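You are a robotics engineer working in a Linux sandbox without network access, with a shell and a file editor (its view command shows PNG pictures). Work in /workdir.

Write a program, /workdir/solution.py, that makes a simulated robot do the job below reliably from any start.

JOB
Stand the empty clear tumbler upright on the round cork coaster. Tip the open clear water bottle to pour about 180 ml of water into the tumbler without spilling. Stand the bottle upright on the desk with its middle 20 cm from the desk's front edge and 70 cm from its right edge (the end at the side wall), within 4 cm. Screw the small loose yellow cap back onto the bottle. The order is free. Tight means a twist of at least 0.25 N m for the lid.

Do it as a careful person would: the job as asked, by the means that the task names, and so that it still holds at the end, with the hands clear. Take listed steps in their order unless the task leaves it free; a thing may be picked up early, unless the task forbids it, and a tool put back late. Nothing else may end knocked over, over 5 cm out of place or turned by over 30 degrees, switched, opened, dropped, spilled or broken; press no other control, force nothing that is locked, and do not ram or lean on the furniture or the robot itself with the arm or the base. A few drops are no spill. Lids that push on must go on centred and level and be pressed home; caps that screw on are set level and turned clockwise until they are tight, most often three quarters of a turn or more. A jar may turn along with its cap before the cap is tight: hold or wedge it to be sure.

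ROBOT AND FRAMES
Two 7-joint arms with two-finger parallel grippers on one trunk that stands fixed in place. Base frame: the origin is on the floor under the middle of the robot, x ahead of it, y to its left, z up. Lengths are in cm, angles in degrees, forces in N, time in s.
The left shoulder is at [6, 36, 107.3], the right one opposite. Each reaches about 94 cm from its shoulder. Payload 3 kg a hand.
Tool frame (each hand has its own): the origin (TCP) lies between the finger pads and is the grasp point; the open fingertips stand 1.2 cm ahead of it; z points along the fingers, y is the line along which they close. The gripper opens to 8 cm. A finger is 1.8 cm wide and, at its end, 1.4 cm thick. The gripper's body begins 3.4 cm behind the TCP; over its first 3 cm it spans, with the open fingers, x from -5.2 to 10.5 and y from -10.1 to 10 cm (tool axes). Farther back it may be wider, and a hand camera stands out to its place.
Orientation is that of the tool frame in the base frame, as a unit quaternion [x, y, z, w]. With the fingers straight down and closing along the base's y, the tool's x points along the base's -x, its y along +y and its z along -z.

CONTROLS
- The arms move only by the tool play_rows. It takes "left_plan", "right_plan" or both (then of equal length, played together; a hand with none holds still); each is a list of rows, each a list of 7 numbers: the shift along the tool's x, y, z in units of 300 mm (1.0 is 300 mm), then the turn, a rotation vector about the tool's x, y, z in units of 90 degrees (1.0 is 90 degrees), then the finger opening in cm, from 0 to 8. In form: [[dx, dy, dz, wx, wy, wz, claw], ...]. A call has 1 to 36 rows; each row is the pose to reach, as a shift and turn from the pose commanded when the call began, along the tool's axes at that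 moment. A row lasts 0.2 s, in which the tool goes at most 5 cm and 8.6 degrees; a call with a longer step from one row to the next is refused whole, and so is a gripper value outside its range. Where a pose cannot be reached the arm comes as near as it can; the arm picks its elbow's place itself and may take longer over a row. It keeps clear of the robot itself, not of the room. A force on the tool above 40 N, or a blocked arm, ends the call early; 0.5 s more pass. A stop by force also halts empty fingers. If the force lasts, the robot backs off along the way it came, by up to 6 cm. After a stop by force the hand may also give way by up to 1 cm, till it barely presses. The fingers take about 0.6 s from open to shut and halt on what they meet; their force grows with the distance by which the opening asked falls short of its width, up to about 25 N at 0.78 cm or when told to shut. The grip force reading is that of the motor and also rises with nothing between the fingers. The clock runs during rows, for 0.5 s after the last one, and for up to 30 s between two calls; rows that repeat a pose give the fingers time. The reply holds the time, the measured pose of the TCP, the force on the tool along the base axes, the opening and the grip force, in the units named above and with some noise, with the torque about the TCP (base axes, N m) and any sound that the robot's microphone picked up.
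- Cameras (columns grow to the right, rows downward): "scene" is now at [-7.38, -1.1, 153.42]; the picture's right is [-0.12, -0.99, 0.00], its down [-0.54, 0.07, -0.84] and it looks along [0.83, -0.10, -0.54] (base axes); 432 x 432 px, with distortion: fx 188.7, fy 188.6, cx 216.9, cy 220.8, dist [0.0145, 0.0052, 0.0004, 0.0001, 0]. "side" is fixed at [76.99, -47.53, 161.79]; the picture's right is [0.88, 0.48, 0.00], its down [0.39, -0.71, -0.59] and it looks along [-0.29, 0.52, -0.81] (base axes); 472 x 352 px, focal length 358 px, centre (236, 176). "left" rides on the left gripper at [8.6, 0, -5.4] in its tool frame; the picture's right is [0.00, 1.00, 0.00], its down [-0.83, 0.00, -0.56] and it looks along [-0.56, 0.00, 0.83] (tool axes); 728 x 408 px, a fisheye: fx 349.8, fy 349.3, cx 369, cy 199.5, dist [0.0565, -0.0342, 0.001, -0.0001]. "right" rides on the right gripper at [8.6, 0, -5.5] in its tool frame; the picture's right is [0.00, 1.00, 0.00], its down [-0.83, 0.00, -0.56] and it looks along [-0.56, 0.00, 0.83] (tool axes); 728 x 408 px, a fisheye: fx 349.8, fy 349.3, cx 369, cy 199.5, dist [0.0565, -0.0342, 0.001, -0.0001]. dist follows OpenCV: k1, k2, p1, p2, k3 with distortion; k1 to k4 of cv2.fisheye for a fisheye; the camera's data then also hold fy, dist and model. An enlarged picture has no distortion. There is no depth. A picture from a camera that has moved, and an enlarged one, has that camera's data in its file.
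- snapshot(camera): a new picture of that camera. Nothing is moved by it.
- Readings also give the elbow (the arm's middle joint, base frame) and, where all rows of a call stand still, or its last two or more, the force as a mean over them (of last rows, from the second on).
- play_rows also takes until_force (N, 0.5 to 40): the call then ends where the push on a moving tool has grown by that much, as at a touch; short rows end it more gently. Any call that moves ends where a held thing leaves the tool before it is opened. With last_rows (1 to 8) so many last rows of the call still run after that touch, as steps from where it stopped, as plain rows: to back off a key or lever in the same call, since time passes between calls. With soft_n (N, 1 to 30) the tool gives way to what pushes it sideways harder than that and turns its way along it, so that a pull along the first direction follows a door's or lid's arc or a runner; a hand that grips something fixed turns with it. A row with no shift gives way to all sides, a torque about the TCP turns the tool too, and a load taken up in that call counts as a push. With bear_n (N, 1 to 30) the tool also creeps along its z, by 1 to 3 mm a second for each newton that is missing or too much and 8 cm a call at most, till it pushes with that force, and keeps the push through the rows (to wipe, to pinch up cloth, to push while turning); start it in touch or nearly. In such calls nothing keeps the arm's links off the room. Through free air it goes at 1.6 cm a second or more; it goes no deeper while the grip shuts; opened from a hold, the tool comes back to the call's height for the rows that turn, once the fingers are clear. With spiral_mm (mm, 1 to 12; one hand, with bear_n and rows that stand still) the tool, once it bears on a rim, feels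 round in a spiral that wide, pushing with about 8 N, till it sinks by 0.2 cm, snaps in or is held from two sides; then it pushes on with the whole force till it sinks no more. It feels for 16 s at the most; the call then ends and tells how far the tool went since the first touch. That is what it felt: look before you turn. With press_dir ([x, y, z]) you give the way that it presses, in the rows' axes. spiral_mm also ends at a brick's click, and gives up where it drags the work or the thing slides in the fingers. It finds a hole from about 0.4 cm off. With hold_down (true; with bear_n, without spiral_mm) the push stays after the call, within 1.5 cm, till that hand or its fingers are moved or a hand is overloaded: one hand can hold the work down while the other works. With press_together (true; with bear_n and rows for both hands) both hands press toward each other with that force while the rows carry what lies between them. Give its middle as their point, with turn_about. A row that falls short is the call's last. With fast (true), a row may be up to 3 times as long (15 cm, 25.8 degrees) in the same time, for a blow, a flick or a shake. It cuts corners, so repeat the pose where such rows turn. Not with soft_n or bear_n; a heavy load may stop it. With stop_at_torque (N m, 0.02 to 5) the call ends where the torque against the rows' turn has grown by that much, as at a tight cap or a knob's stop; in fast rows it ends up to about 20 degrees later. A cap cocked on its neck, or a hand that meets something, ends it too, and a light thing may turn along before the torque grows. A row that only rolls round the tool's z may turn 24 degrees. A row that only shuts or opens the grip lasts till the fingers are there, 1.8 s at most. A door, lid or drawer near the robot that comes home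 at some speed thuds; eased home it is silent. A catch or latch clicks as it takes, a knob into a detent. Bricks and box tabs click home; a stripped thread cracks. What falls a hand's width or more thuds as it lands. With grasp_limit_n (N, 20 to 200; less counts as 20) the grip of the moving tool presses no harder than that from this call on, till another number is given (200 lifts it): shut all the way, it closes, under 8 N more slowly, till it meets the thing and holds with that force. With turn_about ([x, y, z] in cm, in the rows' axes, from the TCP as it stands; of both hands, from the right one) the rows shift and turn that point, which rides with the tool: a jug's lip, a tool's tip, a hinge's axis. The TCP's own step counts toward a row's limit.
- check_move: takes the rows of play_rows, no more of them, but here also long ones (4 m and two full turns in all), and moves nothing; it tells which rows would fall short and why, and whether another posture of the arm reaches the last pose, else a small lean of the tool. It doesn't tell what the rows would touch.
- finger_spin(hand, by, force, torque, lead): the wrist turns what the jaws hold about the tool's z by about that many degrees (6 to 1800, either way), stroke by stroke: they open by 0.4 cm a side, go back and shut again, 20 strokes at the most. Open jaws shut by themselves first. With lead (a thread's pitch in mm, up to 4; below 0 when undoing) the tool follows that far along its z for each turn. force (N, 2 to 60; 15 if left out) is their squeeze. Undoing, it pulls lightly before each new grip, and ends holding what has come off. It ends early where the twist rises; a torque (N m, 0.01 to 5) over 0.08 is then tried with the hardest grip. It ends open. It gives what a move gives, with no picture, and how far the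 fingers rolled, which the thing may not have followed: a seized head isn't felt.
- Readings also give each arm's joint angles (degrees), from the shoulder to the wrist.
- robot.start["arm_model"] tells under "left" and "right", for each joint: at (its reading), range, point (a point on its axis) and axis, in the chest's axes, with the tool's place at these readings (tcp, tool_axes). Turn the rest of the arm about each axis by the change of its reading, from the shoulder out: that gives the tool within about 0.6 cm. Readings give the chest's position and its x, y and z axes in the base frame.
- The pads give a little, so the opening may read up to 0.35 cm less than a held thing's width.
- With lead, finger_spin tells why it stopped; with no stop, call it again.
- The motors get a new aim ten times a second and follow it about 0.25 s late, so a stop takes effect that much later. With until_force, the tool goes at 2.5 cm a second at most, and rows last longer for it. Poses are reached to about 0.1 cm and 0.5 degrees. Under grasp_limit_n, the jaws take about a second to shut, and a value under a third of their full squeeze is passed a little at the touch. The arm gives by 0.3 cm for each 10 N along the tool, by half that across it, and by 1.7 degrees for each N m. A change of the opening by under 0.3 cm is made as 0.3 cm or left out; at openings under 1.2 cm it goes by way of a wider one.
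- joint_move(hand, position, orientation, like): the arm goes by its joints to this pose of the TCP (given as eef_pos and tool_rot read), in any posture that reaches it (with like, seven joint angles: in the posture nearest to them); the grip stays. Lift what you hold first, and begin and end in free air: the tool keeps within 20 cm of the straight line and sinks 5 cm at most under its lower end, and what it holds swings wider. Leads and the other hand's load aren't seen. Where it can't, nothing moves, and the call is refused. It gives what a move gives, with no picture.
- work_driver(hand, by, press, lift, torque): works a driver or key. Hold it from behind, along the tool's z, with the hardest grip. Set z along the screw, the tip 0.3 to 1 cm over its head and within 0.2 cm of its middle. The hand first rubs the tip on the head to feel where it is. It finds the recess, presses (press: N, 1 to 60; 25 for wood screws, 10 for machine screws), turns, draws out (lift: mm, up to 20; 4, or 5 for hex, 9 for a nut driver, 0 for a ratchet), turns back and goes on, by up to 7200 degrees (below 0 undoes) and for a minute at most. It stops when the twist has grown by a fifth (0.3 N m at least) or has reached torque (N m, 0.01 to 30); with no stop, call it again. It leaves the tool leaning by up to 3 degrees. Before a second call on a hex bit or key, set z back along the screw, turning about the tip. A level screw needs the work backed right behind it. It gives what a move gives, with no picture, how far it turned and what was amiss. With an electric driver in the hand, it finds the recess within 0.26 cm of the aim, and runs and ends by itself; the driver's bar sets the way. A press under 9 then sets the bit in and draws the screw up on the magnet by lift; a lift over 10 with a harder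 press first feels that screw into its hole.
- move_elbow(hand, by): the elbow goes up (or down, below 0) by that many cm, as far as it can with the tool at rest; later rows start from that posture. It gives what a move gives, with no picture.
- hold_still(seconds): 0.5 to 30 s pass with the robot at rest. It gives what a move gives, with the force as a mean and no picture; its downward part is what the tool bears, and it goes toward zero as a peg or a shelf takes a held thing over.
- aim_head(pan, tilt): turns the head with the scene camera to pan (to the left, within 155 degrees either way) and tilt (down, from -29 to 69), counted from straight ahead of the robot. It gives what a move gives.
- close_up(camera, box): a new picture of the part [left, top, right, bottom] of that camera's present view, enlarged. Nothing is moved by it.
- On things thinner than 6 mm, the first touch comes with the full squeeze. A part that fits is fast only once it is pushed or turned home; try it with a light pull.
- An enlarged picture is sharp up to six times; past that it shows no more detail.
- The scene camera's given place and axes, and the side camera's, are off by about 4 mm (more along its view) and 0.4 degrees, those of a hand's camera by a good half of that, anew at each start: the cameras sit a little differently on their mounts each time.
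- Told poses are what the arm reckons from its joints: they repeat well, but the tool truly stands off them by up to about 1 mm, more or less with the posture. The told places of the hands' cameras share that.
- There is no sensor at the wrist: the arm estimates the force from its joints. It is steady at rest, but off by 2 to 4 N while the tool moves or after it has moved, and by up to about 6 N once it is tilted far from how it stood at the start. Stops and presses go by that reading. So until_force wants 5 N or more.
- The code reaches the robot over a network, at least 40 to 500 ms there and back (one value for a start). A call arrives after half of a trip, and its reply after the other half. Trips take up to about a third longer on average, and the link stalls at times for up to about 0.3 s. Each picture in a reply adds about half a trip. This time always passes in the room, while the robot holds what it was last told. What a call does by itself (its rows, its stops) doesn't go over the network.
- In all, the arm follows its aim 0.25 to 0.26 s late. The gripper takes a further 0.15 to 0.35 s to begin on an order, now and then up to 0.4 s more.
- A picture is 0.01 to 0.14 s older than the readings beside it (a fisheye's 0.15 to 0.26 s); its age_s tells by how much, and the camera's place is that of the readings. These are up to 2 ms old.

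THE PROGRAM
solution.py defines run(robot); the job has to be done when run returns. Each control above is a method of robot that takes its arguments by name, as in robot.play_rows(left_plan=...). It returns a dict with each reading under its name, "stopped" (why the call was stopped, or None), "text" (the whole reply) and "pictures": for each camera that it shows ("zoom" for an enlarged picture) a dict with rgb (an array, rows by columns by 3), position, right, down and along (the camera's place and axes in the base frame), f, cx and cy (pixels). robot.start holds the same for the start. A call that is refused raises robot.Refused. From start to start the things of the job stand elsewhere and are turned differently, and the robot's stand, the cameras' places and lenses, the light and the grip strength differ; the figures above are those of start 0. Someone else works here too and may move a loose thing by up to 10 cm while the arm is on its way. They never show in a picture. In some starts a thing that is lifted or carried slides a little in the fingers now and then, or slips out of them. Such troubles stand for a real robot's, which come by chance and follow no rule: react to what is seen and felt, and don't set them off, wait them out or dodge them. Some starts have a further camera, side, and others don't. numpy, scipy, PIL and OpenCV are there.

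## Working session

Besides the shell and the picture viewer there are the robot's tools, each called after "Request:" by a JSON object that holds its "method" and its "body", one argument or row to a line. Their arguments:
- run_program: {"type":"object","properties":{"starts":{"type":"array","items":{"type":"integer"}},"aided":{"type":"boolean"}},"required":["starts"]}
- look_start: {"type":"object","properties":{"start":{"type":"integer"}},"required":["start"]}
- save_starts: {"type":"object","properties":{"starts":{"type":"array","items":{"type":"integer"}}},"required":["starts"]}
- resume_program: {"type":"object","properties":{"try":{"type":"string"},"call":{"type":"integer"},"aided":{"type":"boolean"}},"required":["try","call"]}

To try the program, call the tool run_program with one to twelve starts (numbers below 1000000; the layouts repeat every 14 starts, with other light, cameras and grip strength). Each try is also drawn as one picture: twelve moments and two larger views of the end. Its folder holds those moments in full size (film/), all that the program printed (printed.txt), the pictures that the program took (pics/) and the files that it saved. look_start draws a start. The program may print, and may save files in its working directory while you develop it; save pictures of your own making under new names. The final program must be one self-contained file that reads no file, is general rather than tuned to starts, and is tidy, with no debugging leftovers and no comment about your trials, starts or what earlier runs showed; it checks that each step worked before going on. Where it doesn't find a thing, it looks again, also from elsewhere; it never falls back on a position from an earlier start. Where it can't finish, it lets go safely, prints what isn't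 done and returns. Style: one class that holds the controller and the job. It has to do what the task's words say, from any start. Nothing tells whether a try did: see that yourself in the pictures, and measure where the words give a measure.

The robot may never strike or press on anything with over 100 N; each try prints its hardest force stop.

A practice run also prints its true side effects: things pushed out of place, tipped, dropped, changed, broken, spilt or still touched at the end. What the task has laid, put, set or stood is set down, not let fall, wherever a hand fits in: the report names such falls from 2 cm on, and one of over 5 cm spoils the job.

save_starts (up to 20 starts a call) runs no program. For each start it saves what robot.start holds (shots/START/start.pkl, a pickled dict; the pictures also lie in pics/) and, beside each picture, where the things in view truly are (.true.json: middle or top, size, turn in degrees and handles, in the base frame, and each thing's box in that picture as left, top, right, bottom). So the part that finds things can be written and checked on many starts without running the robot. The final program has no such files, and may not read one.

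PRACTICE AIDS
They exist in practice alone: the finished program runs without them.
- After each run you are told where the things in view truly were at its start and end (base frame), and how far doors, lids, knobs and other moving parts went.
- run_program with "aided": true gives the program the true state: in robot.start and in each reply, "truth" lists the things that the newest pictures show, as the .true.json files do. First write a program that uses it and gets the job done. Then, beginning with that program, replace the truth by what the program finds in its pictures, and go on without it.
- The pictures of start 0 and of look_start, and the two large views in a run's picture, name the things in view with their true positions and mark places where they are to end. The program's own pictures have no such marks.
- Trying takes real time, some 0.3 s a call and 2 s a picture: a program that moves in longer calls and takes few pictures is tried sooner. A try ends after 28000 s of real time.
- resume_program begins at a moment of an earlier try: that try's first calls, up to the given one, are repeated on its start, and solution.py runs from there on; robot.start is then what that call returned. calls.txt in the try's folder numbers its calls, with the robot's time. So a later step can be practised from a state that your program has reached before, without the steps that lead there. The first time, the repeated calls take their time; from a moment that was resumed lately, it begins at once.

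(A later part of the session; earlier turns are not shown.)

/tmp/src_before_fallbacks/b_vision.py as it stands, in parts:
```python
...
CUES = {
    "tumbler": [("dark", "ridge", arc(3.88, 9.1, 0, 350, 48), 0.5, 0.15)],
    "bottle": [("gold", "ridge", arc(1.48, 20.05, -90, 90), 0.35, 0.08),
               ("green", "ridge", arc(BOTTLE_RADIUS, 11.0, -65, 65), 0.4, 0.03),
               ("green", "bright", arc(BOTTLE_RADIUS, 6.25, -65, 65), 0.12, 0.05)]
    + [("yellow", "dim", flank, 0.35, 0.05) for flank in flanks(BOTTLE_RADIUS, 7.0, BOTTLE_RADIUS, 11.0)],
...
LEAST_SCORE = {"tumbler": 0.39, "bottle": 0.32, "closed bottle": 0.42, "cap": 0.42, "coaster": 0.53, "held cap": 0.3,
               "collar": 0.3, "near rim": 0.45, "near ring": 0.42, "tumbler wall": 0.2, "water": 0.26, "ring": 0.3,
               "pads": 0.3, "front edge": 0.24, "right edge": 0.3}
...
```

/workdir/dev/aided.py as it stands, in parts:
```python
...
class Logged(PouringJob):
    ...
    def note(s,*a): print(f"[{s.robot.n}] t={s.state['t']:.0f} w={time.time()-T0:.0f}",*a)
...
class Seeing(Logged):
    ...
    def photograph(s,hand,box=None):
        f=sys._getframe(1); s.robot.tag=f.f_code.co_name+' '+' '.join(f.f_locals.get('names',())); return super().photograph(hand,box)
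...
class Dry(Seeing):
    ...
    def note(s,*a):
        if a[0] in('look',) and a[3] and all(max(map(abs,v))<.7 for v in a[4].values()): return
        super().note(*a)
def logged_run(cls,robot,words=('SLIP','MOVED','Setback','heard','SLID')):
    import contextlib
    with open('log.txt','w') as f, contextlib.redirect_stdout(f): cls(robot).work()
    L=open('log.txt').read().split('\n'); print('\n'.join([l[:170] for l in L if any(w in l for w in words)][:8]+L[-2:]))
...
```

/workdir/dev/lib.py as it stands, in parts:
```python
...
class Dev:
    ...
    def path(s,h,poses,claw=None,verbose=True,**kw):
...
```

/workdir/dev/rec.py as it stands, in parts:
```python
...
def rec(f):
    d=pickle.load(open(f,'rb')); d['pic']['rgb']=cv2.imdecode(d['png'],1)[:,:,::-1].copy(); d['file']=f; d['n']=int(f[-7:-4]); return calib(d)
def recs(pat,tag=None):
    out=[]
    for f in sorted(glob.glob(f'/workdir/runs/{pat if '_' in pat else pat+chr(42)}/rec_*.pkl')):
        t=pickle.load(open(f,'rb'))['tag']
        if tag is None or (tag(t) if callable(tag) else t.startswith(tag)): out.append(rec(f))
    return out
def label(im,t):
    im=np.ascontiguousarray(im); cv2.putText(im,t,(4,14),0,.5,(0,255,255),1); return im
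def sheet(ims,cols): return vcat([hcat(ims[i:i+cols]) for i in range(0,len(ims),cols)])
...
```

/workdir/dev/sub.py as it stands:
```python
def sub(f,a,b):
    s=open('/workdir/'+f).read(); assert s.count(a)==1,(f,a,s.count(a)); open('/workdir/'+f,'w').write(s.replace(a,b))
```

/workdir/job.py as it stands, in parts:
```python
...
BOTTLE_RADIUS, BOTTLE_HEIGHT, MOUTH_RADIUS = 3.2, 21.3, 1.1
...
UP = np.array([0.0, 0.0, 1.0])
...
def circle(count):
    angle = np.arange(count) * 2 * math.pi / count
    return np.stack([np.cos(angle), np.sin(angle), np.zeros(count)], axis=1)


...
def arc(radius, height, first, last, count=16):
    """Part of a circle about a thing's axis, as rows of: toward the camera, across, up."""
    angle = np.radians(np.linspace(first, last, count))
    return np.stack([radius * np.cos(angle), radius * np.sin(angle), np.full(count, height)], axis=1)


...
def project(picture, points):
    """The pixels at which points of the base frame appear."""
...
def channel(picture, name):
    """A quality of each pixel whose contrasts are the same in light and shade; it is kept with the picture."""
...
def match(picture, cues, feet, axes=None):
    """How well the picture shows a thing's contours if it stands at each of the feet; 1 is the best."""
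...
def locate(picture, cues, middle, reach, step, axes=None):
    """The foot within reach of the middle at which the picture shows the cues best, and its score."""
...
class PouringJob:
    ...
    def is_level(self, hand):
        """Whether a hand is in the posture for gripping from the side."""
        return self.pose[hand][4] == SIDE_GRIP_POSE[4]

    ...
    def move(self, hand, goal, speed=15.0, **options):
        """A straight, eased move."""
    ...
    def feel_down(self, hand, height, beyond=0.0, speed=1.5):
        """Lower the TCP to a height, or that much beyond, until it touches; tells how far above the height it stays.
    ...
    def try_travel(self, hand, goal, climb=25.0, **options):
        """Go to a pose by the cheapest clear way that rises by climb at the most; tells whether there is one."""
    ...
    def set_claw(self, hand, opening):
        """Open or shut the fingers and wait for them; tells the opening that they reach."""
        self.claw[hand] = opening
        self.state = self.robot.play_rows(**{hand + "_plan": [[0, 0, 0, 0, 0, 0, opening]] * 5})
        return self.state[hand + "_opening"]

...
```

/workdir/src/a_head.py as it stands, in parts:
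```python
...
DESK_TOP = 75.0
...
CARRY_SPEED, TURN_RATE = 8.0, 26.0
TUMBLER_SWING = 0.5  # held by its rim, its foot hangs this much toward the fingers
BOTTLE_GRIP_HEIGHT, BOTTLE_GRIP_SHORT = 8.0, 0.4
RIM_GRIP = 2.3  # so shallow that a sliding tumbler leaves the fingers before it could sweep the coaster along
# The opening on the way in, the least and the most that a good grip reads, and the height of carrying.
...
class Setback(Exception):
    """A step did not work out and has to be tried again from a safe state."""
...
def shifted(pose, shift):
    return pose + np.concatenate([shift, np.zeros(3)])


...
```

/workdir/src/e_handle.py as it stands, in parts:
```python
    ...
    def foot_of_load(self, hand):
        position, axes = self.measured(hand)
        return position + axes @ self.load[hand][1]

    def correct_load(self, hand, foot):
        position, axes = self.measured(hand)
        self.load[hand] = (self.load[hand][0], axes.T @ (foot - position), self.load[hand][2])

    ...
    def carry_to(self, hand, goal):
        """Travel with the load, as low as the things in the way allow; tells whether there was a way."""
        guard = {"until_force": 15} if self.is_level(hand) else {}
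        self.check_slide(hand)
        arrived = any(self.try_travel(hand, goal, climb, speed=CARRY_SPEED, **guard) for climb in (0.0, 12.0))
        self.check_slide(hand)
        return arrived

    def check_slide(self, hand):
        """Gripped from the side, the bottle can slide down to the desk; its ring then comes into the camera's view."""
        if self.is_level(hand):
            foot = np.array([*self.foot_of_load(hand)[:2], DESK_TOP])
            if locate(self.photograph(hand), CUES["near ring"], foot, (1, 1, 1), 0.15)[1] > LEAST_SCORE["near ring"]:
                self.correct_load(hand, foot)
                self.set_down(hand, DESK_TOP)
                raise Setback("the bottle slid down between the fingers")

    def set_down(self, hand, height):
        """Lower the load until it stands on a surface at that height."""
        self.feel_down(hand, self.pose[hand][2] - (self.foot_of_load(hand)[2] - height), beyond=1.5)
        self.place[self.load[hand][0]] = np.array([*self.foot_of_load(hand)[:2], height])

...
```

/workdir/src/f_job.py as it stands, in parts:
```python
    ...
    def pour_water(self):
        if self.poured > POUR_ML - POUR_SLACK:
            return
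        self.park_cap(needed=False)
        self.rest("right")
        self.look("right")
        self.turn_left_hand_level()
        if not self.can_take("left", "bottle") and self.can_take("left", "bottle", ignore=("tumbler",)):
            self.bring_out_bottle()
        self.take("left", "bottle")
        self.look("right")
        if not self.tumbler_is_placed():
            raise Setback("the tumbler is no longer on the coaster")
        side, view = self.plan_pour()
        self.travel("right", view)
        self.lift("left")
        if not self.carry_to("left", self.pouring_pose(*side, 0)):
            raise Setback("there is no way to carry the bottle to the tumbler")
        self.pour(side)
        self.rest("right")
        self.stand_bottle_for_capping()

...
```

View /tmp/m.png

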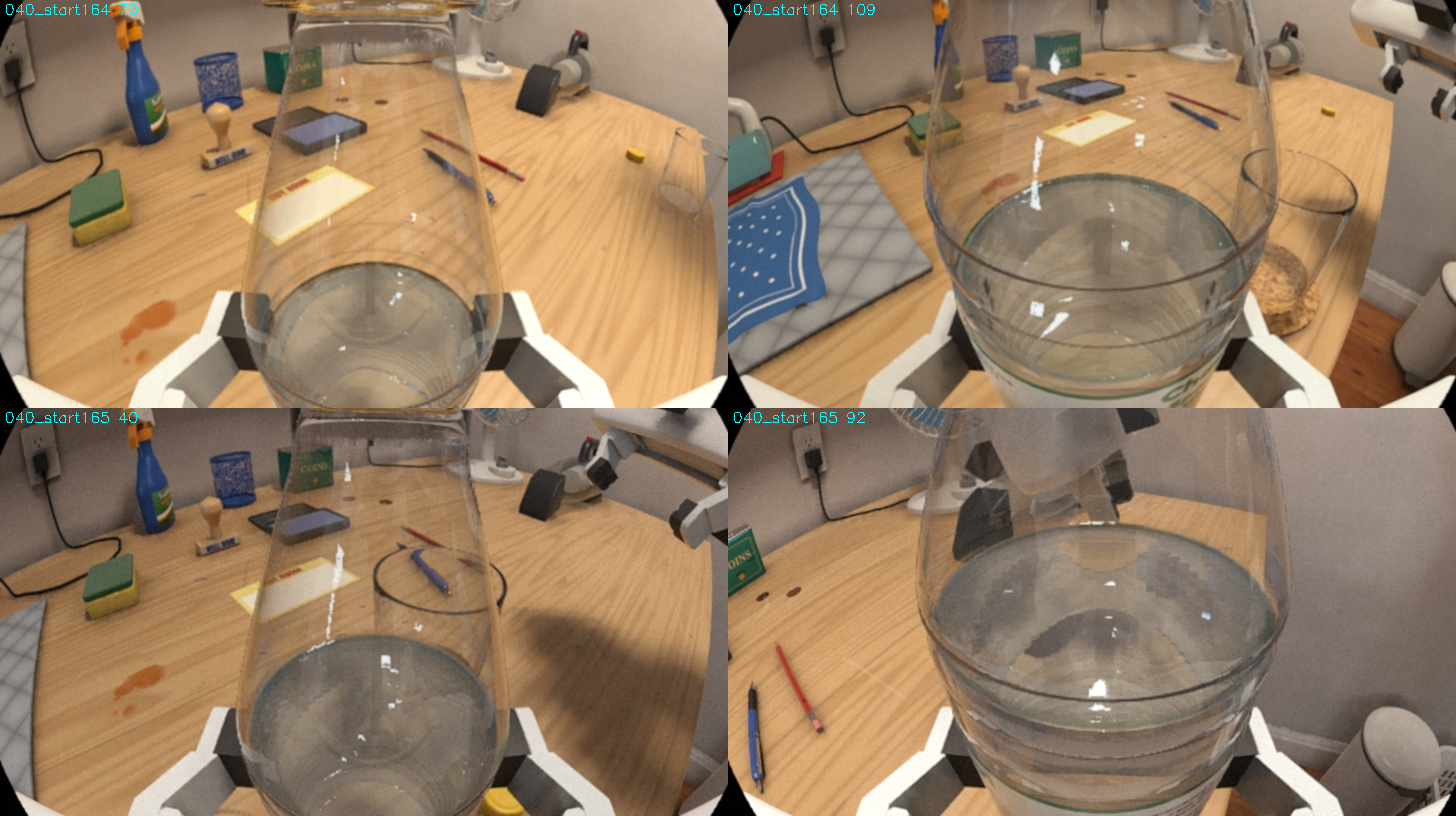

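```bash
cd /workdir; cat > /tmp/a.py <<'E'
import sys; sys.path.insert(0,'/workdir/dev')
from rec import *
import job
from job import *
ims=[]
cue={'line':[("green","ridge",arc(BOTTLE_RADIUS,11.0,-65,65),0.4,0.03)],
 'line2':[("green","ridge",arc(BOTTLE_RADIUS,11.0,-50,50),0.15,0.03)],
 'line3':[("green","ridge",arc(BOTTLE_RADIUS,11.0,-60,60),0.25,0.03)],
 'edge':[("yellow","dim",arc(BOTTLE_RADIUS,11.0,-60,60),0.3,0.05)],
 }
for run in sorted(glob.glob('/workdir/runs/040_*')):
    run=run.split('/')[-1]
    R=recs(run,'check_slide')
    for i,d in enumerate(R):
        t=d['truth'].get('bottle'); pos,axes=d['meas']['left']
        f=pos+axes@d['load']['left'][1]
        out=[]
        for k,c in cue.items():
            r=locate(d['pic'],c,f,(0.3,0.3,1.0),0.1); out.append('%s %.2f %s'%(k,r[1],(r[0]-f).round(1)))
        print(run,d['n'],t['foot_top_z'][0],*out)
        if i in(0,len(R)-1):
            im=d['pic']['rgb'].copy()
            c=cue['line'][0][2]
            toward=(d['pic']['position']-f)*[1,1,0]; toward/=np.linalg.norm(toward)
            ax=np.array([toward,np.cross(UP,toward),UP])
            for p in job.project(d['pic'],f+c@ax): cv2.circle(im,tuple(int(v) for v in p),1,(255,0,0),-1)
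            ims.append(label(im[250:,170:570],f"{run} {d['n']}"))
cv2.imwrite('/tmp/m.png',sheet(ims,4)[:,:,::-1])
E
python /tmp/a.py
```

```text
040_start1017 56 78.5 line 0.19 [ 0.3  0.1 -0.3] line2 0.19 [ 0.1 -0.1 -0.4] line3 0.21 [ 0.3  0.1 -0.3] edge 0.31 [ 0.1  0.1 -1.1]
040_start1017 58 78.5 line 0.29 [ 0.4  0.  -1.1] line2 0.26 [ 0.2  0.1 -0.2] line3 0.26 [ 0.3  0.  -0.3] edge 0.45 [-0.4  0.3  1. ]
040_start1017 60 78.5 line 0.27 [ 0.4  0.  -1. ] line2 0.27 [ 0.2  0.1 -0. ] line3 0.25 [ 0.3  0.  -0.3] edge 0.45 [-0.1  0.3  1.2]
040_start1017 64 78.5 line 0.30 [ 0.3  0.  -0.8] line2 0.25 [ 0.2  0.  -0.4] line3 0.29 [ 0.3  0.  -0.3] edge 0.44 [-0.1  0.4  0.9]
040_start1019 40 78.5 line 0.24 [-0.  -0.2 -1.1] line2 0.29 [-0.2  0.2 -0.4] line3 0.28 [-0.1 -0.1 -1.1] edge 0.45 [ 0.2 -0.1  1. ]
040_start1019 42 78.5 line 0.28 [-0.  -0.1 -0.9] line2 0.31 [-0.2  0.2 -0.4] line3 0.29 [-0.1 -0.  -0.9] edge 0.44 [ 0.2 -0.1  1.1]
040_start1019 44 78.5 line 0.29 [ 0.   0.  -1.1] line2 0.32 [-0.1  0.2 -0.5] line3 0.30 [-0.1 -0.1 -1. ] edge 0.50 [-0.4  0.2  1.1]
040_start1019 48 78.5 line 0.26 [-0.  -0.1 -0.9] line2 0.19 [ 0.  -0.1 -1.1] line3 0.26 [-0.  -0.2 -1.2] edge 0.46 [-0.2  0.4  1.1]
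040_start1019 79 78.5 line 0.36 [ 0.  -0.2 -1.1] line2 0.54 [ 0.  -0.3 -1.2] line3 0.54 [ 0.  -0.3 -1.2] edge 0.46 [-0.2  0.1 -0.9]
040_start1019 81 78.5 line 0.36 [-0.  -0.2 -1. ] line2 0.53 [ 0.  -0.3 -1.2] line3 0.55 [ 0.  -0.3 -1.2] edge 0.46 [-0.2  0.  -0.9]
040_start155 74 78.5 line 0.27 [-0.2  0.   0.2] line2 0.61 [-0.1 -0.  -0. ] line3 0.38 [ 0.1 -0.4 -0.1] edge 0.48 [-0.2  0.   1.1]
040_start155 76 78.5 line 0.35 [-0.1 -0.   0.1] line2 0.58 [-0.1 -0.1 -0. ] line3 0.37 [-0.  -0.1 -0.1] edge 0.49 [-0.2  0.   1.1]
040_start155 113 78.5 line 0.37 [-0.2 -0.   0.2] line2 0.58 [-0.1 -0.1 -0. ] line3 0.38 [-0.1 -0.1 -0.3] edge 0.48 [-0.2 -0.   1.1]
040_start155 115 78.5 line 0.30 [-0.2  0.1  0.2] line2 0.54 [-0.2  0.  -0.1] line3 0.37 [-0.1 -0.  -0.2] edge 0.54 [-0.2  0.1  1. ]
040_start155 117 78.5 line 0.31 [-0.2  0.1  0.2] line2 0.54 [-0.1  0.  -0.1] line3 0.37 [ 0.2 -0.4 -0.4] edge 0.54 [-0.2  0.1  1. ]
040_start155 121 78.5 line 0.23 [-0.2  0.1  0.2] line2 0.51 [-0.1  0.1 -0. ] line3 0.29 [ 0.   0.  -0.3] edge 0.58 [-0.2  0.1  1. ]
040_start156 62 78.5 line 0.49 [ 0.1 -0.  -0.1] line2 0.60 [0.  0.  0.1] line3 0.57 [ 0.1  0.  -0. ] edge 0.61 [ 0.  -0.4  1. ]
040_start156 64 78.4 line 0.51 [ 0.1 -0.1 -0.2] line2 0.64 [ 0. -0. -0.] line3 0.61 [ 0.1 -0.  -0.2] edge 0.59 [ 0.4 -0.2  1. ]
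040_start156 67 78.4 line 0.51 [ 0.1 -0.  -0.1] line2 0.63 [ 0.  0. -0.] line3 0.61 [ 0.1 -0.  -0.2] edge 0.59 [ 0.4 -0.2  1.1]
040_start156 69 78.5 line 0.52 [ 0.1 -0.1 -0.2] line2 0.62 [ 0.1 -0.   0. ] line3 0.62 [ 0.1 -0.1 -0.2] edge 0.63 [-0.  -0.5  0.8]
040_start163 104 78.5 line 0.25 [ 0.3 -0.2 -0.8] line2 0.34 [ 0.3 -0.2 -0.8] line3 0.33 [ 0.4 -0.2 -0.7] edge 0.38 [0.  0.3 0.9]
040_start163 107 78.5 line 0.26 [ 0.3 -0.3 -0.9] line2 0.40 [ 0.  -0.2  0.1] line3 0.36 [ 0.1 -0.2 -0.2] edge 0.51 [-0.2  0.2  1.1]
040_start163 109 78.5 line 0.27 [ 0.3 -0.3 -0.9] line2 0.40 [ 0.  -0.2  0. ] line3 0.33 [ 0.1 -0.3 -0.2] edge 0.51 [-0.2 -0.1  1.1]
040_start163 113 78.5 line 0.28 [ 0.2 -0.3 -0.8] line2 0.35 [ 0.1 -0.2 -0.3] line3 0.36 [ 0.1 -0.2 -0.2] edge 0.50 [-0.2  0.   1.1]
040_start164 70 75.0 line 0.18 [-0.1 -0.1  0.9] line2 0.12 [ 0.3 -0.2 -0.7] line3 0.20 [0.  0.  0.4] edge 0.43 [-0.3  0.3  1. ]
040_start164 72 75.0 line 0.23 [0.  0.2 1. ] line2 0.20 [ 0.2 -0.1 -1.1] line3 0.12 [ 0.2 -0.1  0.5] edge 0.46 [-0.1  0.1  0.8]
040_start164 109 78.5 line 0.24 [ 0.1  0.  -0.2] line2 0.56 [ 0.   0.  -0.2] line3 0.27 [ 0.1  0.  -0.8] edge 0.51 [-0.3  0.3  0.8]
040_start164 111 78.6 line 0.24 [ 0.4 -0.3 -0.1] line2 0.54 [ 0.   0.1 -0.1] line3 0.32 [ 0.  -0.2  0.4] edge 0.52 [-0.3  0.3  0.8]
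040_start164 113 78.5 line 0.23 [ 0.3 -0.3 -0.1] line2 0.55 [-0.   0.1  0. ] line3 0.33 [ 0.  -0.2  0.4] edge 0.52 [-0.3  0.3  0.8]
040_start164 117 78.5 line 0.21 [ 0.1  0.1 -0.2] line2 0.56 [ 0.   0.1 -0. ] line3 0.29 [ 0.4 -0.2 -0.1] edge 0.53 [0.1 0.1 0.7]
040_start165 40 75.0 line 0.18 [ 0.2 -0.1  0.2] line2 0.14 [-0.4 -0.1  0.2] line3 0.19 [0.1 0.1 0.7] edge 0.33 [ 0.2 -0.1 -0.9]
040_start165 42 75.0 line 0.24 [0.3 0.  0.1] line2 0.19 [ 0.3 -0.  -0.3] line3 0.23 [ 0.3 -0.2 -1. ] edge 0.38 [-0.3 -0.   0.9]
040_start165 44 75.0 line 0.24 [-0.   0.2  1.1] line2 0.18 [ 0.2  0.  -0.2] line3 0.24 [ 0.4 -0.2 -1. ] edge 0.40 [-0.3  0.4  1. ]
040_start165 48 75.1 line 0.23 [ 0.2 -0.1  0.1] line2 0.16 [ 0.1 -0.1 -0.3] line3 0.21 [ 0.2 -0.   0.6] edge 0.33 [0.  0.3 0.7]
040_start165 92 78.4 line 0.27 [ 0.  -0.  -1.2] line2 0.37 [-0.1  0.1  0.2] line3 0.32 [ 0.  -0.1 -0.9] edge 0.47 [-0.2 -0.3  0.8]
040_start165 94 78.4 line 0.24 [ 0.1 -0.1 -1.1] line2 0.36 [-0.   0.1 -0.1] line3 0.32 [ 0.1  0.1 -0.6] edge 0.56 [-0.3 -0.2  0.9]
040_start166 71 78.5 line 0.25 [ 0.3 -0.1 -0.6] line2 0.36 [-0.   0.2  0.2] line3 0.22 [ 0.2 -0.  -0.9] edge 0.37 [ 0.1  0.1 -1.1]
040_start166 73 78.5 line 0.27 [ 0.4 -0.1 -0.9] line2 0.24 [ 0.3  0.1 -0.5] line3 0.23 [ 0.3 -0.2 -1. ] edge 0.38 [ 0.1  0.  -0.6]
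040_start166 76 78.5 line 0.25 [ 0.4 -0.1 -0.9] line2 0.25 [ 0.3  0.1 -0.5] line3 0.23 [ 0.3 -0.1 -1.1] edge 0.44 [-0.   0.2  1.2]
040_start166 78 78.5 line 0.25 [ 0.3 -0.2 -0.8] line2 0.24 [ 0.3 -0.1 -1.2] line3 0.22 [ 0.3 -0.1 -1. ] edge 0.40 [ 0.   0.  -0.6]
```

View /tmp/m.png

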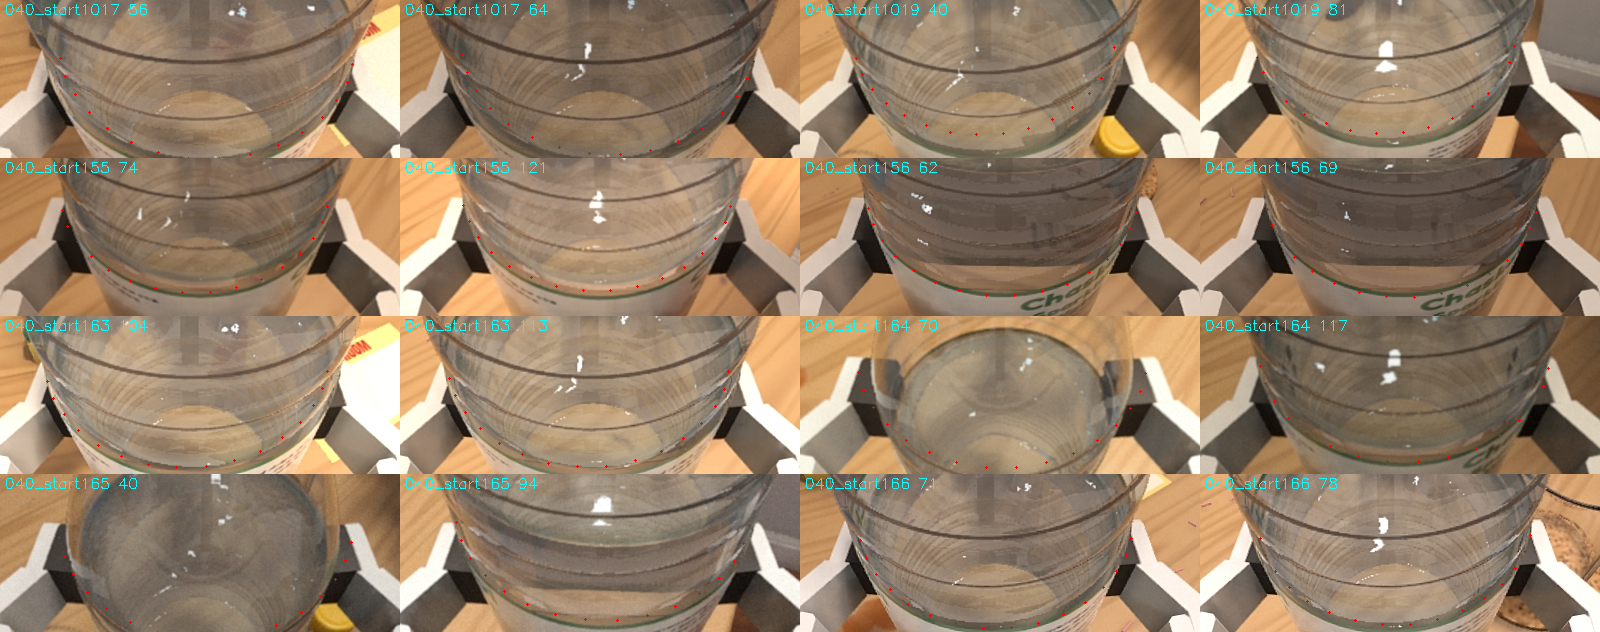

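```bash
cd /workdir; cat > /tmp/a.py <<'E'
import sys; sys.path.insert(0,'/workdir/dev')
from rec import *
import job
from job import *
zs=np.arange(9.5,19,.05)
rows=[];names=[]
for run in sorted(glob.glob('/workdir/runs/040_*')):
    run=run.split('/')[-1]
    R=recs(run,'check_slide')
    for i,d in enumerate(R):
        t=d['truth'].get('bottle'); pos,axes=d['meas']['left']
        f=pos+axes@d['load']['left'][1]
        s=match(d['pic'],[("dark","ridge",arc(BOTTLE_RADIUS,0,-60,60,24),0.12,0.15)],f+zs[:,None]*UP)
        rows.append(s); 
        from scipy.signal import find_peaks
        p=find_peaks(s,height=.1)[0]
        print(run,d['n'],t['foot_top_z'][0],' '.join('%.2f:%.2f'%(zs[k],s[k]) for k in p))
E
python /tmp/a.py
```

```text
040_start1017 56 78.5 15.35:0.15
040_start1017 58 78.5 
040_start1017 60 78.5 
040_start1017 64 78.5 
040_start1019 40 78.5 10.00:0.14 11.70:0.17 13.00:0.37
040_start1019 42 78.5 10.10:0.23 11.80:0.24 13.05:0.48
040_start1019 44 78.5 10.10:0.18 11.85:0.17 13.10:0.42
040_start1019 48 78.5 10.00:0.12 11.20:0.14 11.75:0.24 12.45:0.18 13.00:0.51
040_start1019 79 78.5 10.50:0.23 12.10:0.15 13.25:0.22
040_start1019 81 78.5 10.55:0.19 12.15:0.21 13.30:0.20
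040_start155 74 78.5 11.00:0.13 13.55:0.18
040_start155 76 78.5 11.00:0.26 13.55:0.22
040_start155 113 78.5 13.50:0.17 16.00:0.13
040_start155 115 78.5 10.80:0.15 13.45:0.12
040_start155 117 78.5 10.85:0.19 13.50:0.13
040_start155 121 78.5 10.75:0.22 12.35:0.16 13.50:0.32
040_start156 62 78.5 11.10:0.27
040_start156 64 78.4 11.15:0.38
040_start156 67 78.4 11.10:0.38
040_start156 69 78.5 11.20:0.32
040_start163 104 78.5 
040_start163 107 78.5 13.50:0.11
040_start163 109 78.5 13.55:0.12 13.65:0.13
040_start163 113 78.5 13.50:0.25 15.85:0.18
040_start164 70 75.0 
040_start164 72 75.0 
040_start164 109 78.5 10.95:0.20 13.65:0.21
040_start164 111 78.6 10.95:0.24 13.65:0.19
040_start164 113 78.5 10.90:0.27 13.60:0.20 16.00:0.10
040_start164 117 78.5 11.05:0.19 13.65:0.12
040_start165 40 75.0 16.00:0.13
040_start165 42 75.0 
040_start165 44 75.0 
040_start165 48 75.1 
040_start165 92 78.4 10.70:0.19 10.90:0.28 12.00:0.19 12.40:0.15 13.55:0.35
040_start165 94 78.4 10.70:0.22 10.90:0.22 12.00:0.13 12.40:0.12 12.90:0.10 13.55:0.31
040_start166 71 78.5 11.00:0.11
040_start166 73 78.5 13.60:0.29 15.90:0.11
040_start166 76 78.5 13.60:0.13 15.90:0.18
040_start166 78 78.5 13.60:0.13
```

```bash
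cd /workdir; cat > /tmp/a.py <<'E'
import sys; sys.path.insert(0,'/workdir/dev')
from rec import *
import job
from job import *
ims=[]
for run,n in (('040_start165',40),('040_start164',70),('040_start1017',58),('040_start156',64)):
    d=rec(f'/workdir/runs/{run}/rec_{n:03d}.pkl'); p=d['pic']
    row=[label(p['rgb'][:,150:580].copy(),f'{run} {n}')]
    for ch,k in (('dark',150),('yellow',400)):
        c=channel(p,ch); c=c-cv2.GaussianBlur(c,(0,0),6); row.append(np.repeat(np.clip(128+c*k*2,0,255).astype(np.uint8)[:,150:580,None],3,2))
    ims+=row
cv2.imwrite('/tmp/m.png',sheet(ims,3)[:,:,::-1])
E
python /tmp/a.py; ls runs/03[6-9]*/ | head -60; grep -n "def elevation" -A14 dev/cam.py
```

```text
runs/036_start1019/:
calls.txt
film
film.png
pics
printed.txt
solution.py

runs/037_start1019/:
calls.txt
film
film.png
pics
printed.txt
solution.py

runs/038_start1017/:
calls.txt
film
film.png
pics
printed.txt
solution.py

runs/039_start1019/:
calls.txt
film
film.png
pics
printed.txt
solution.py
23:def elevation(c,xy,z0,z1,w,res,grid=True):
24-    d=np.array(xy)-np.asarray(c['position'])[:2]; d/=np.linalg.norm(d)
25-    xs=np.arange(-w,w,res); zs=np.arange(z1,z0,-res)
26-    im=plane(c,[*xy,0],[d[1],-d[0],0],[0,0,1],xs,zs).copy()
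27-    if grid:
28-        for z in range(int(np.ceil(z0)),int(z1)+1):
29-            r=int(round((z1-z)/res)); cv2.line(im,(0,r),(12,r),(0,255,255),1); cv2.putText(im,str(z),(14,r+4),0,.4,(0,255,255),1); cv2.line(im,(im.shape[1]-12,r),(im.shape[1],r),(0,255,255),1)
30-        for x in range(-int(w),int(w)+1):
31-            r=int(round((x+w)/res)); cv2.line(im,(r,0),(r,12),(0,255,255),1)
32-    return im
33-def save(im,p='/tmp/m.png'): cv2.imwrite(p,np.ascontiguousarray(im[:,:,::-1]))
34-def hcat(ims):
35-    h=max(i.shape[0] for i in ims); return np.hstack([np.pad(i,((0,h-i.shape[0]),(0,0),(0,0))) for i in ims])
36-def vcat(ims):
37-    w=max(i.shape[1] for i in ims); return np.vstack([np.pad(i,((0,0),(0,w-i.shape[1]),(0,0))) for i in ims])
```

View /tmp/m.png

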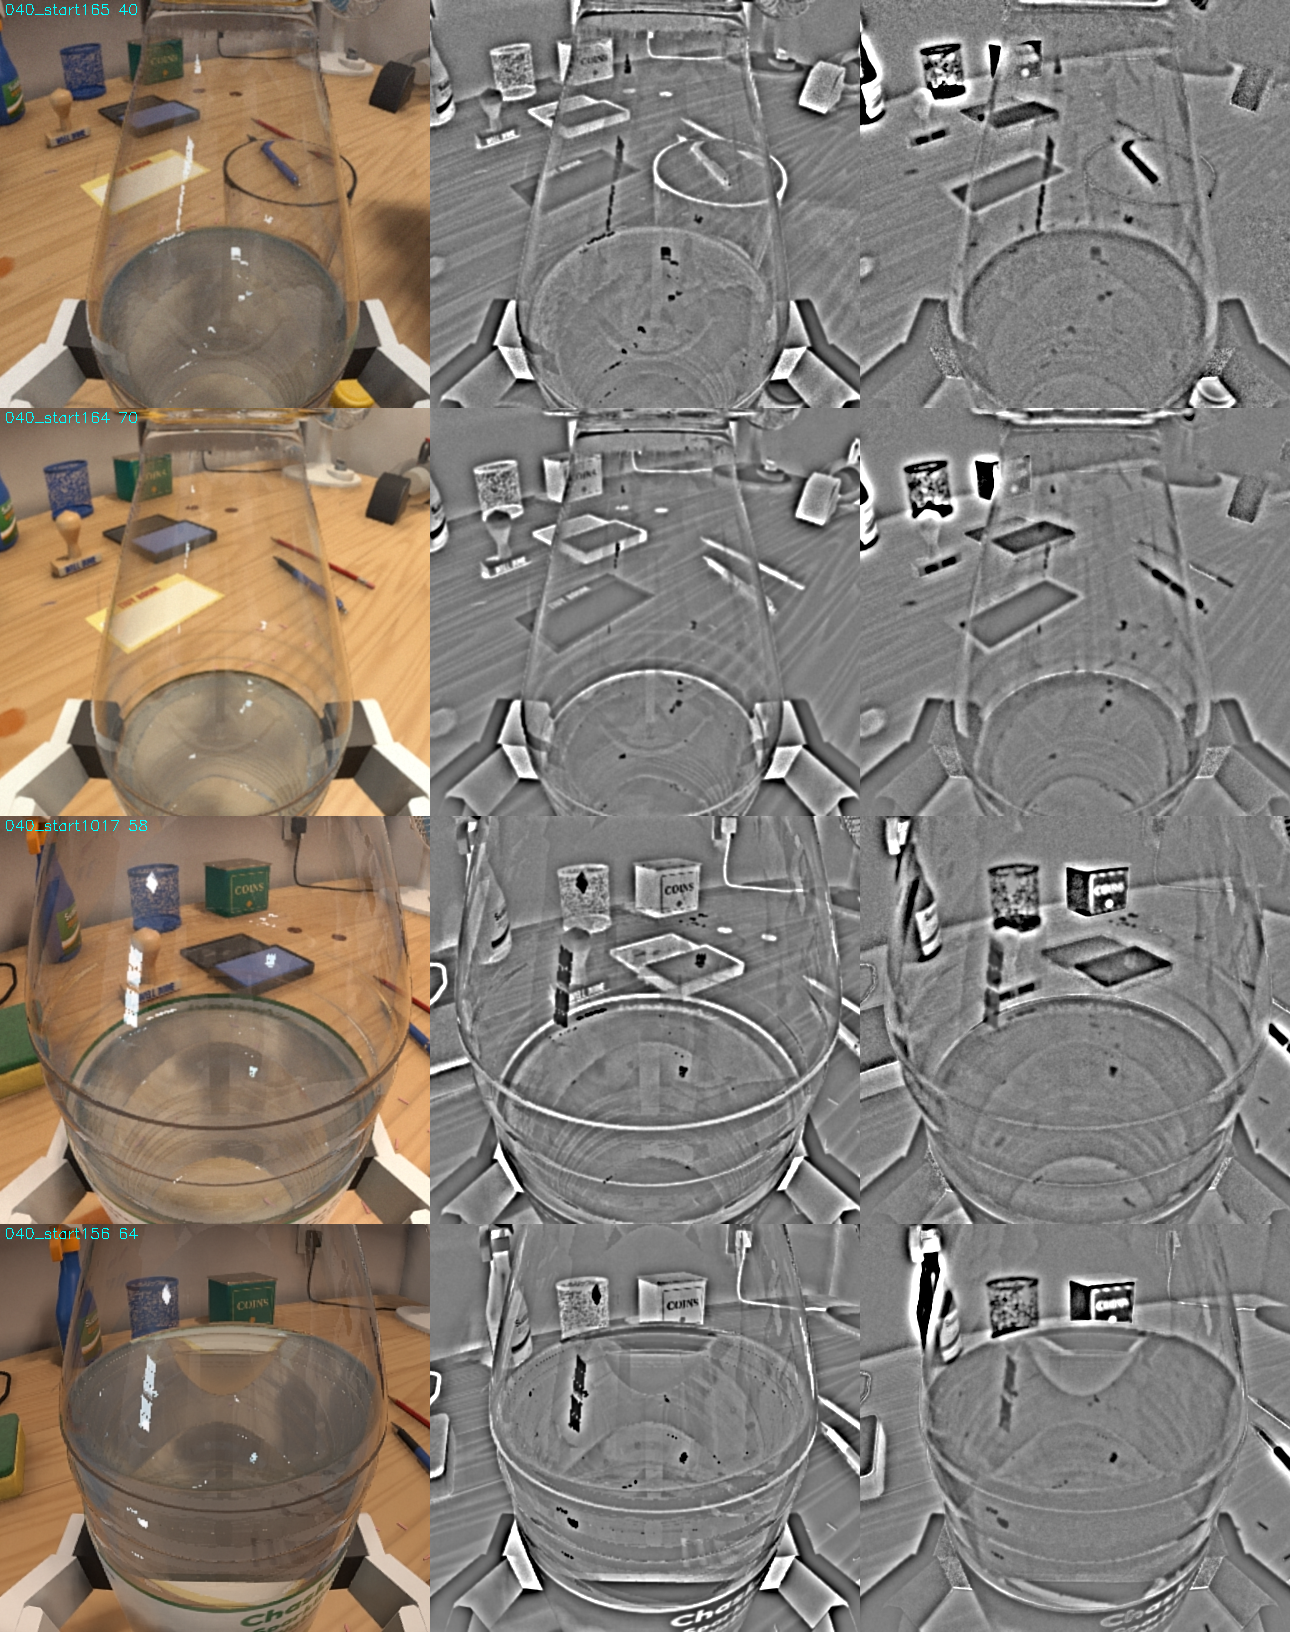

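```bash
cd /workdir; cat dev/sub.py; grep -n "near ring" -r src; cat runs/040_start166/log.txt | cut -c1-200 | head -12; grep -n -B3 -A3 Setback runs/040_start156/log.txt runs/040_start163/log.txt | cut -c1-260
```

```text
def sub(f,a,b):
    s=open('/workdir/'+f).read(); assert s.count(a)==1,(f,a,s.count(a)); open('/workdir/'+f,'w').write(s.replace(a,b))
src/b_vision.py:36:    "near ring": [("gold", "ridge", arc(1.48, 20.05, -90, 90), 0.35, 0.08)],
src/b_vision.py:51:               "collar": 0.3, "near rim": 0.45, "near ring": 0.42, "tumbler wall": 0.2, "water": 0.26, "ring": 0.3,
src/e_handle.py:142:            if locate(self.photograph(hand), CUES["near ring"], foot, (1, 1, 1), 0.15)[1] > LEAST_SCORE["near ring"]:
[6] t=7 w=26 survey {'tumbler': [62.5, -18.9], 'coaster': [66.2, -3.7], 'bottle': [87.5, 24.3], 'cap': [69.2, 12.7]} err {'tumbler': (-0.0, -0.4, 0.0), 'coaster': (-0.1, -0.2, 0.0), 'bottle': (0.0, -0
[14] t=28 w=74 took left cap [ 68.94  12.99  76.35 -20.     0.     0.  ] 3.04
[17] t=33 w=91 down left cap [64.35 11.99 74.96] 3.04
[21] t=41 w=111 HAND cap right
[29] t=59 w=156 took right cap [64.39 11.95 76.35 10.    0.    0.  ] 3.04
[34] t=73 w=212 down right cap [ 72.35 -35.97  75.  ] 3.04
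[38] t=78 w=225 HAND tumbler right
[46] t=97 w=265 took right tumbler [ 61.9  -14.95  83.1   10.     0.     0.  ] 0.47
[51] t=106 w=304 down right tumbler [66.3  -3.74 75.76] 0.47
[67] t=139 w=388 took left bottle [ 87.44  24.59  83.   -25.    90.   180.  ] 5.95
[68] t=139 w=392 pour plan ((-45, 1), array([ 56.79, -11.71,  91.16,  40.  ,  40.  ,   0.  ]))
[79] t=170 w=504 down left bottle [68.37  7.98 75.  ] 5.95
runs/040_start156/log.txt-6-[32] t=72 w=199 took left tumbler [ 68.48 -18.89  83.37 -70.    25.     0.  ] 0.54
runs/040_start156/log.txt-7-[38] t=82 w=236 down left tumbler [84.52 -4.57 75.85] 0.51
runs/040_start156/log.txt-8-[42] t=87 w=250 look left ('tumbler', 'coaster') False {'coaster': (-0.1, -0.3, 0.0), 'tumbler': (0.2, -0.1, 0.0)}
runs/040_start156/log.txt:9:Setback: the tumbler is not seen in the middle of the coaster
runs/040_start156/log.txt-10-[47] t=96 w=274 survey {'coaster': [84.6, -4.6], 'bottle': [77.4, 10.3], 'cap': [77.1, -36.3], 'tumbler': [84.7, -4.8]} err {'coaster': (-0.0, -0.3, 0.0), 'bottle': (0.0, -0.1, 0.0), 'tumbler': (0.2, -0.1, 0.0)} goal [ 82.95 -13.9 
runs/040_start156/log.txt-11-[58] t=119 w=333 took left bottle [ 77.28  10.76  83.   -35.    90.   180.  ] 6.05
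runs/040_start156/log.txt-12-[59] t=119 w=336 pour plan ((-30, 1), array([ 78.45, -15.62,  91.16,  60.  ,  40.  ,   0.  ]))
--
runs/040_start163/log.txt-7-[39] t=79 w=221 HAND tumbler left
runs/040_start163/log.txt-8-[44] t=90 w=251 look left ('tumbler',) False {'tumbler': (-1.6, 8.7, 0.0)}
runs/040_start163/log.txt-9-[47] t=96 w=267 MOVED? tumbler [ 64.   -18.27  75.  ] -> [ 65.19 -27.27  75.  ]
runs/040_start163/log.txt:10:Setback: the left hand can't get at the tumbler
runs/040_start163/log.txt-11-[51] t=101 w=283 survey {'coaster': [78.6, 6.1], 'bottle': [93.9, 20.5], 'cap': [77.6, -43.2], 'tumbler': [65.5, -27.1]} err {'coaster': (-0.2, -0.1, 0.0), 'bottle': (-0.1, -0.3, 0.0), 'tumbler': (-0.1, -0.1, 0.0)} goal [77.9 -8.9]
runs/040_start163/log.txt-12-[60] t=120 w=329 took right tumbler [ 65.15 -23.38  83.1   10.     0.     0.  ] 0.53
runs/040_start163/log.txt-13-[63] t=127 w=356 down right tumbler [ 63.88 -18.    75.24] 0.48
--
runs/040_start163/log.txt-15-[75] t=152 w=416 took left tumbler [ 67.3  -17.22  83.37 -70.    25.     0.  ] 0.53
runs/040_start163/log.txt-16-[80] t=162 w=451 down left tumbler [78.57  6.15 75.88] 0.49
runs/040_start163/log.txt-17-[84] t=167 w=465 look left ('tumbler', 'coaster') False {'coaster': (-0.1, -0.1, 0.0), 'tumbler': (0.0, -0.0, 0.0)}
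runs/040_start163/log.txt:18:Setback: the tumbler is not seen in the middle of the coaster
runs/040_start163/log.txt-19-[89] t=175 w=486 survey {'coaster': [78.5, 6.1], 'bottle': [93.9, 20.5], 'cap': [77.6, -43.1], 'tumbler': [78.5, 5.9]} err {'coaster': (-0.2, -0.1, 0.0), 'bottle': (-0.1, -0.3, 0.0), 'tumbler': (-0.1, -0.0, 0.0)} goal [77.9 -8.9] [
runs/040_start163/log.txt-20-[100] t=198 w=541 took left bottle [ 93.95  20.79  83.   -20.    90.   180.  ] 6.04
runs/040_start163/log.txt-21-[101] t=198 w=545 pour plan ((-35, 1), array([70.5 , -3.69, 91.16, 50.  , 40.  ,  0.  ]))
```

```bash
cd /workdir; cat > /tmp/e.py <<'E'
import sys; sys.path.insert(0,'/workdir/dev')
from sub import sub
sub('src/b_vision.py','''    "near ring": [("gold", "ridge", arc(1.48, 20.05, -90, 90), 0.35, 0.08)],\n''','')
sub('src/b_vision.py','''               "collar": 0.3, "near rim": 0.45, "near ring": 0.42, "tumbler wall": 0.2, "water": 0.26, "ring": 0.3,
               "pads": 0.3, "front edge": 0.24, "right edge": 0.3}''','''               "collar": 0.3, "near rim": 0.45, "tumbler wall": 0.2, "water": 0.26, "ring": 0.3, "pads": 0.3,
               "front edge": 0.24, "right edge": 0.3}''')
sub('src/e_handle.py','''        self.check_slide(hand)
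        arrived = any(self.try_travel(hand, goal, climb, speed=CARRY_SPEED, **guard) for climb in (0.0, 12.0))
        self.check_slide(hand)
        return arrived
''','''        self.check_slide(hand)
        return any(self.try_travel(hand, goal, climb, speed=CARRY_SPEED, **guard) for climb in (0.0, 12.0))
''')
sub('src/e_handle.py','''        """Gripped from the side, the bottle can slide down to the desk; its ring then comes into the camera's view."""
        if self.is_level(hand):
            foot = np.array([*self.foot_of_load(hand)[:2], DESK_TOP])
            if locate(self.photograph(hand), CUES["near ring"], foot, (1, 1, 1), 0.15)[1] > LEAST_SCORE["near ring"]:
                self.correct_load(hand, foot)
                self.set_down(hand, DESK_TOP)
                raise Setback("the bottle slid down between the fingers")
''','''        """Gripped from the side, the bottle can slide down to the desk and still be held; a short dip feels that."""
        if self.is_level(hand):
            pose = self.pose[hand]
            if self.feel_down(hand, pose[2] - SLIDE_DIP) > 0.4:
                self.set_down(hand, DESK_TOP)
                raise Setback("the bottle slid down between the fingers")
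            self.move(hand, pose, speed=3)
''')
sub('src/f_job.py','''            raise Setback("there is no way to carry the bottle to the tumbler")
''','''            raise Setback("there is no way to carry the bottle to the tumbler")
        self.check_slide("left")
''')
sub('src/a_head.py','BOTTLE_GRIP_HEIGHT, BOTTLE_GRIP_SHORT = 8.0, 0.4\n','BOTTLE_GRIP_HEIGHT, BOTTLE_GRIP_SHORT, SLIDE_DIP = 8.0, 0.4, 1.8\n')
E
python /tmp/e.py; python build.py
cat >> dev/aided.py <<'E'
class Slack(Dry):
    """the left fingers go slack at the given check of the bottle"""
    at=0; count=0
    def check_slide(s,hand):
        if s.is_level(hand):
            if s.count==s.at:
                p=s.pose[hand]; s.move(hand,shifted(p,UP*-3.4),speed=3); s.set_claw(hand,7.); s.move(hand,p,speed=3); s.set_claw(hand,0.); s.note('SLIP made')
            s.count+=1
        try: super().check_slide(hand)
        finally:
            if s.is_level(hand): s.note('dip',s.pose[hand][2],s.state['left_wrist_force'])
class Slack1(Slack): at=1
class Slack2(Slack): at=2
class NoSlack(Slack): at=-1
E
cat > solution.py <<'E'
import sys, os; sys.path.insert(0, '/workdir/dev'); import aided
def run(robot):
    n = int(os.getcwd().rsplit('start', 1)[1].split('/')[0]) if 'start' in os.getcwd() else 0
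    cls = {168: aided.Slack, 169: aided.Slack1, 170: aided.Slack2}.get(n, aided.NoSlack)
    print(cls.__name__)
    aided.logged_run(cls, robot, ('SLIP', 'MOVED', 'Setback', 'heard', 'SLID'))
E
python dev/batch.py 0 3 2>&1 | tail -5
```

```text
failed 0 of 3
```

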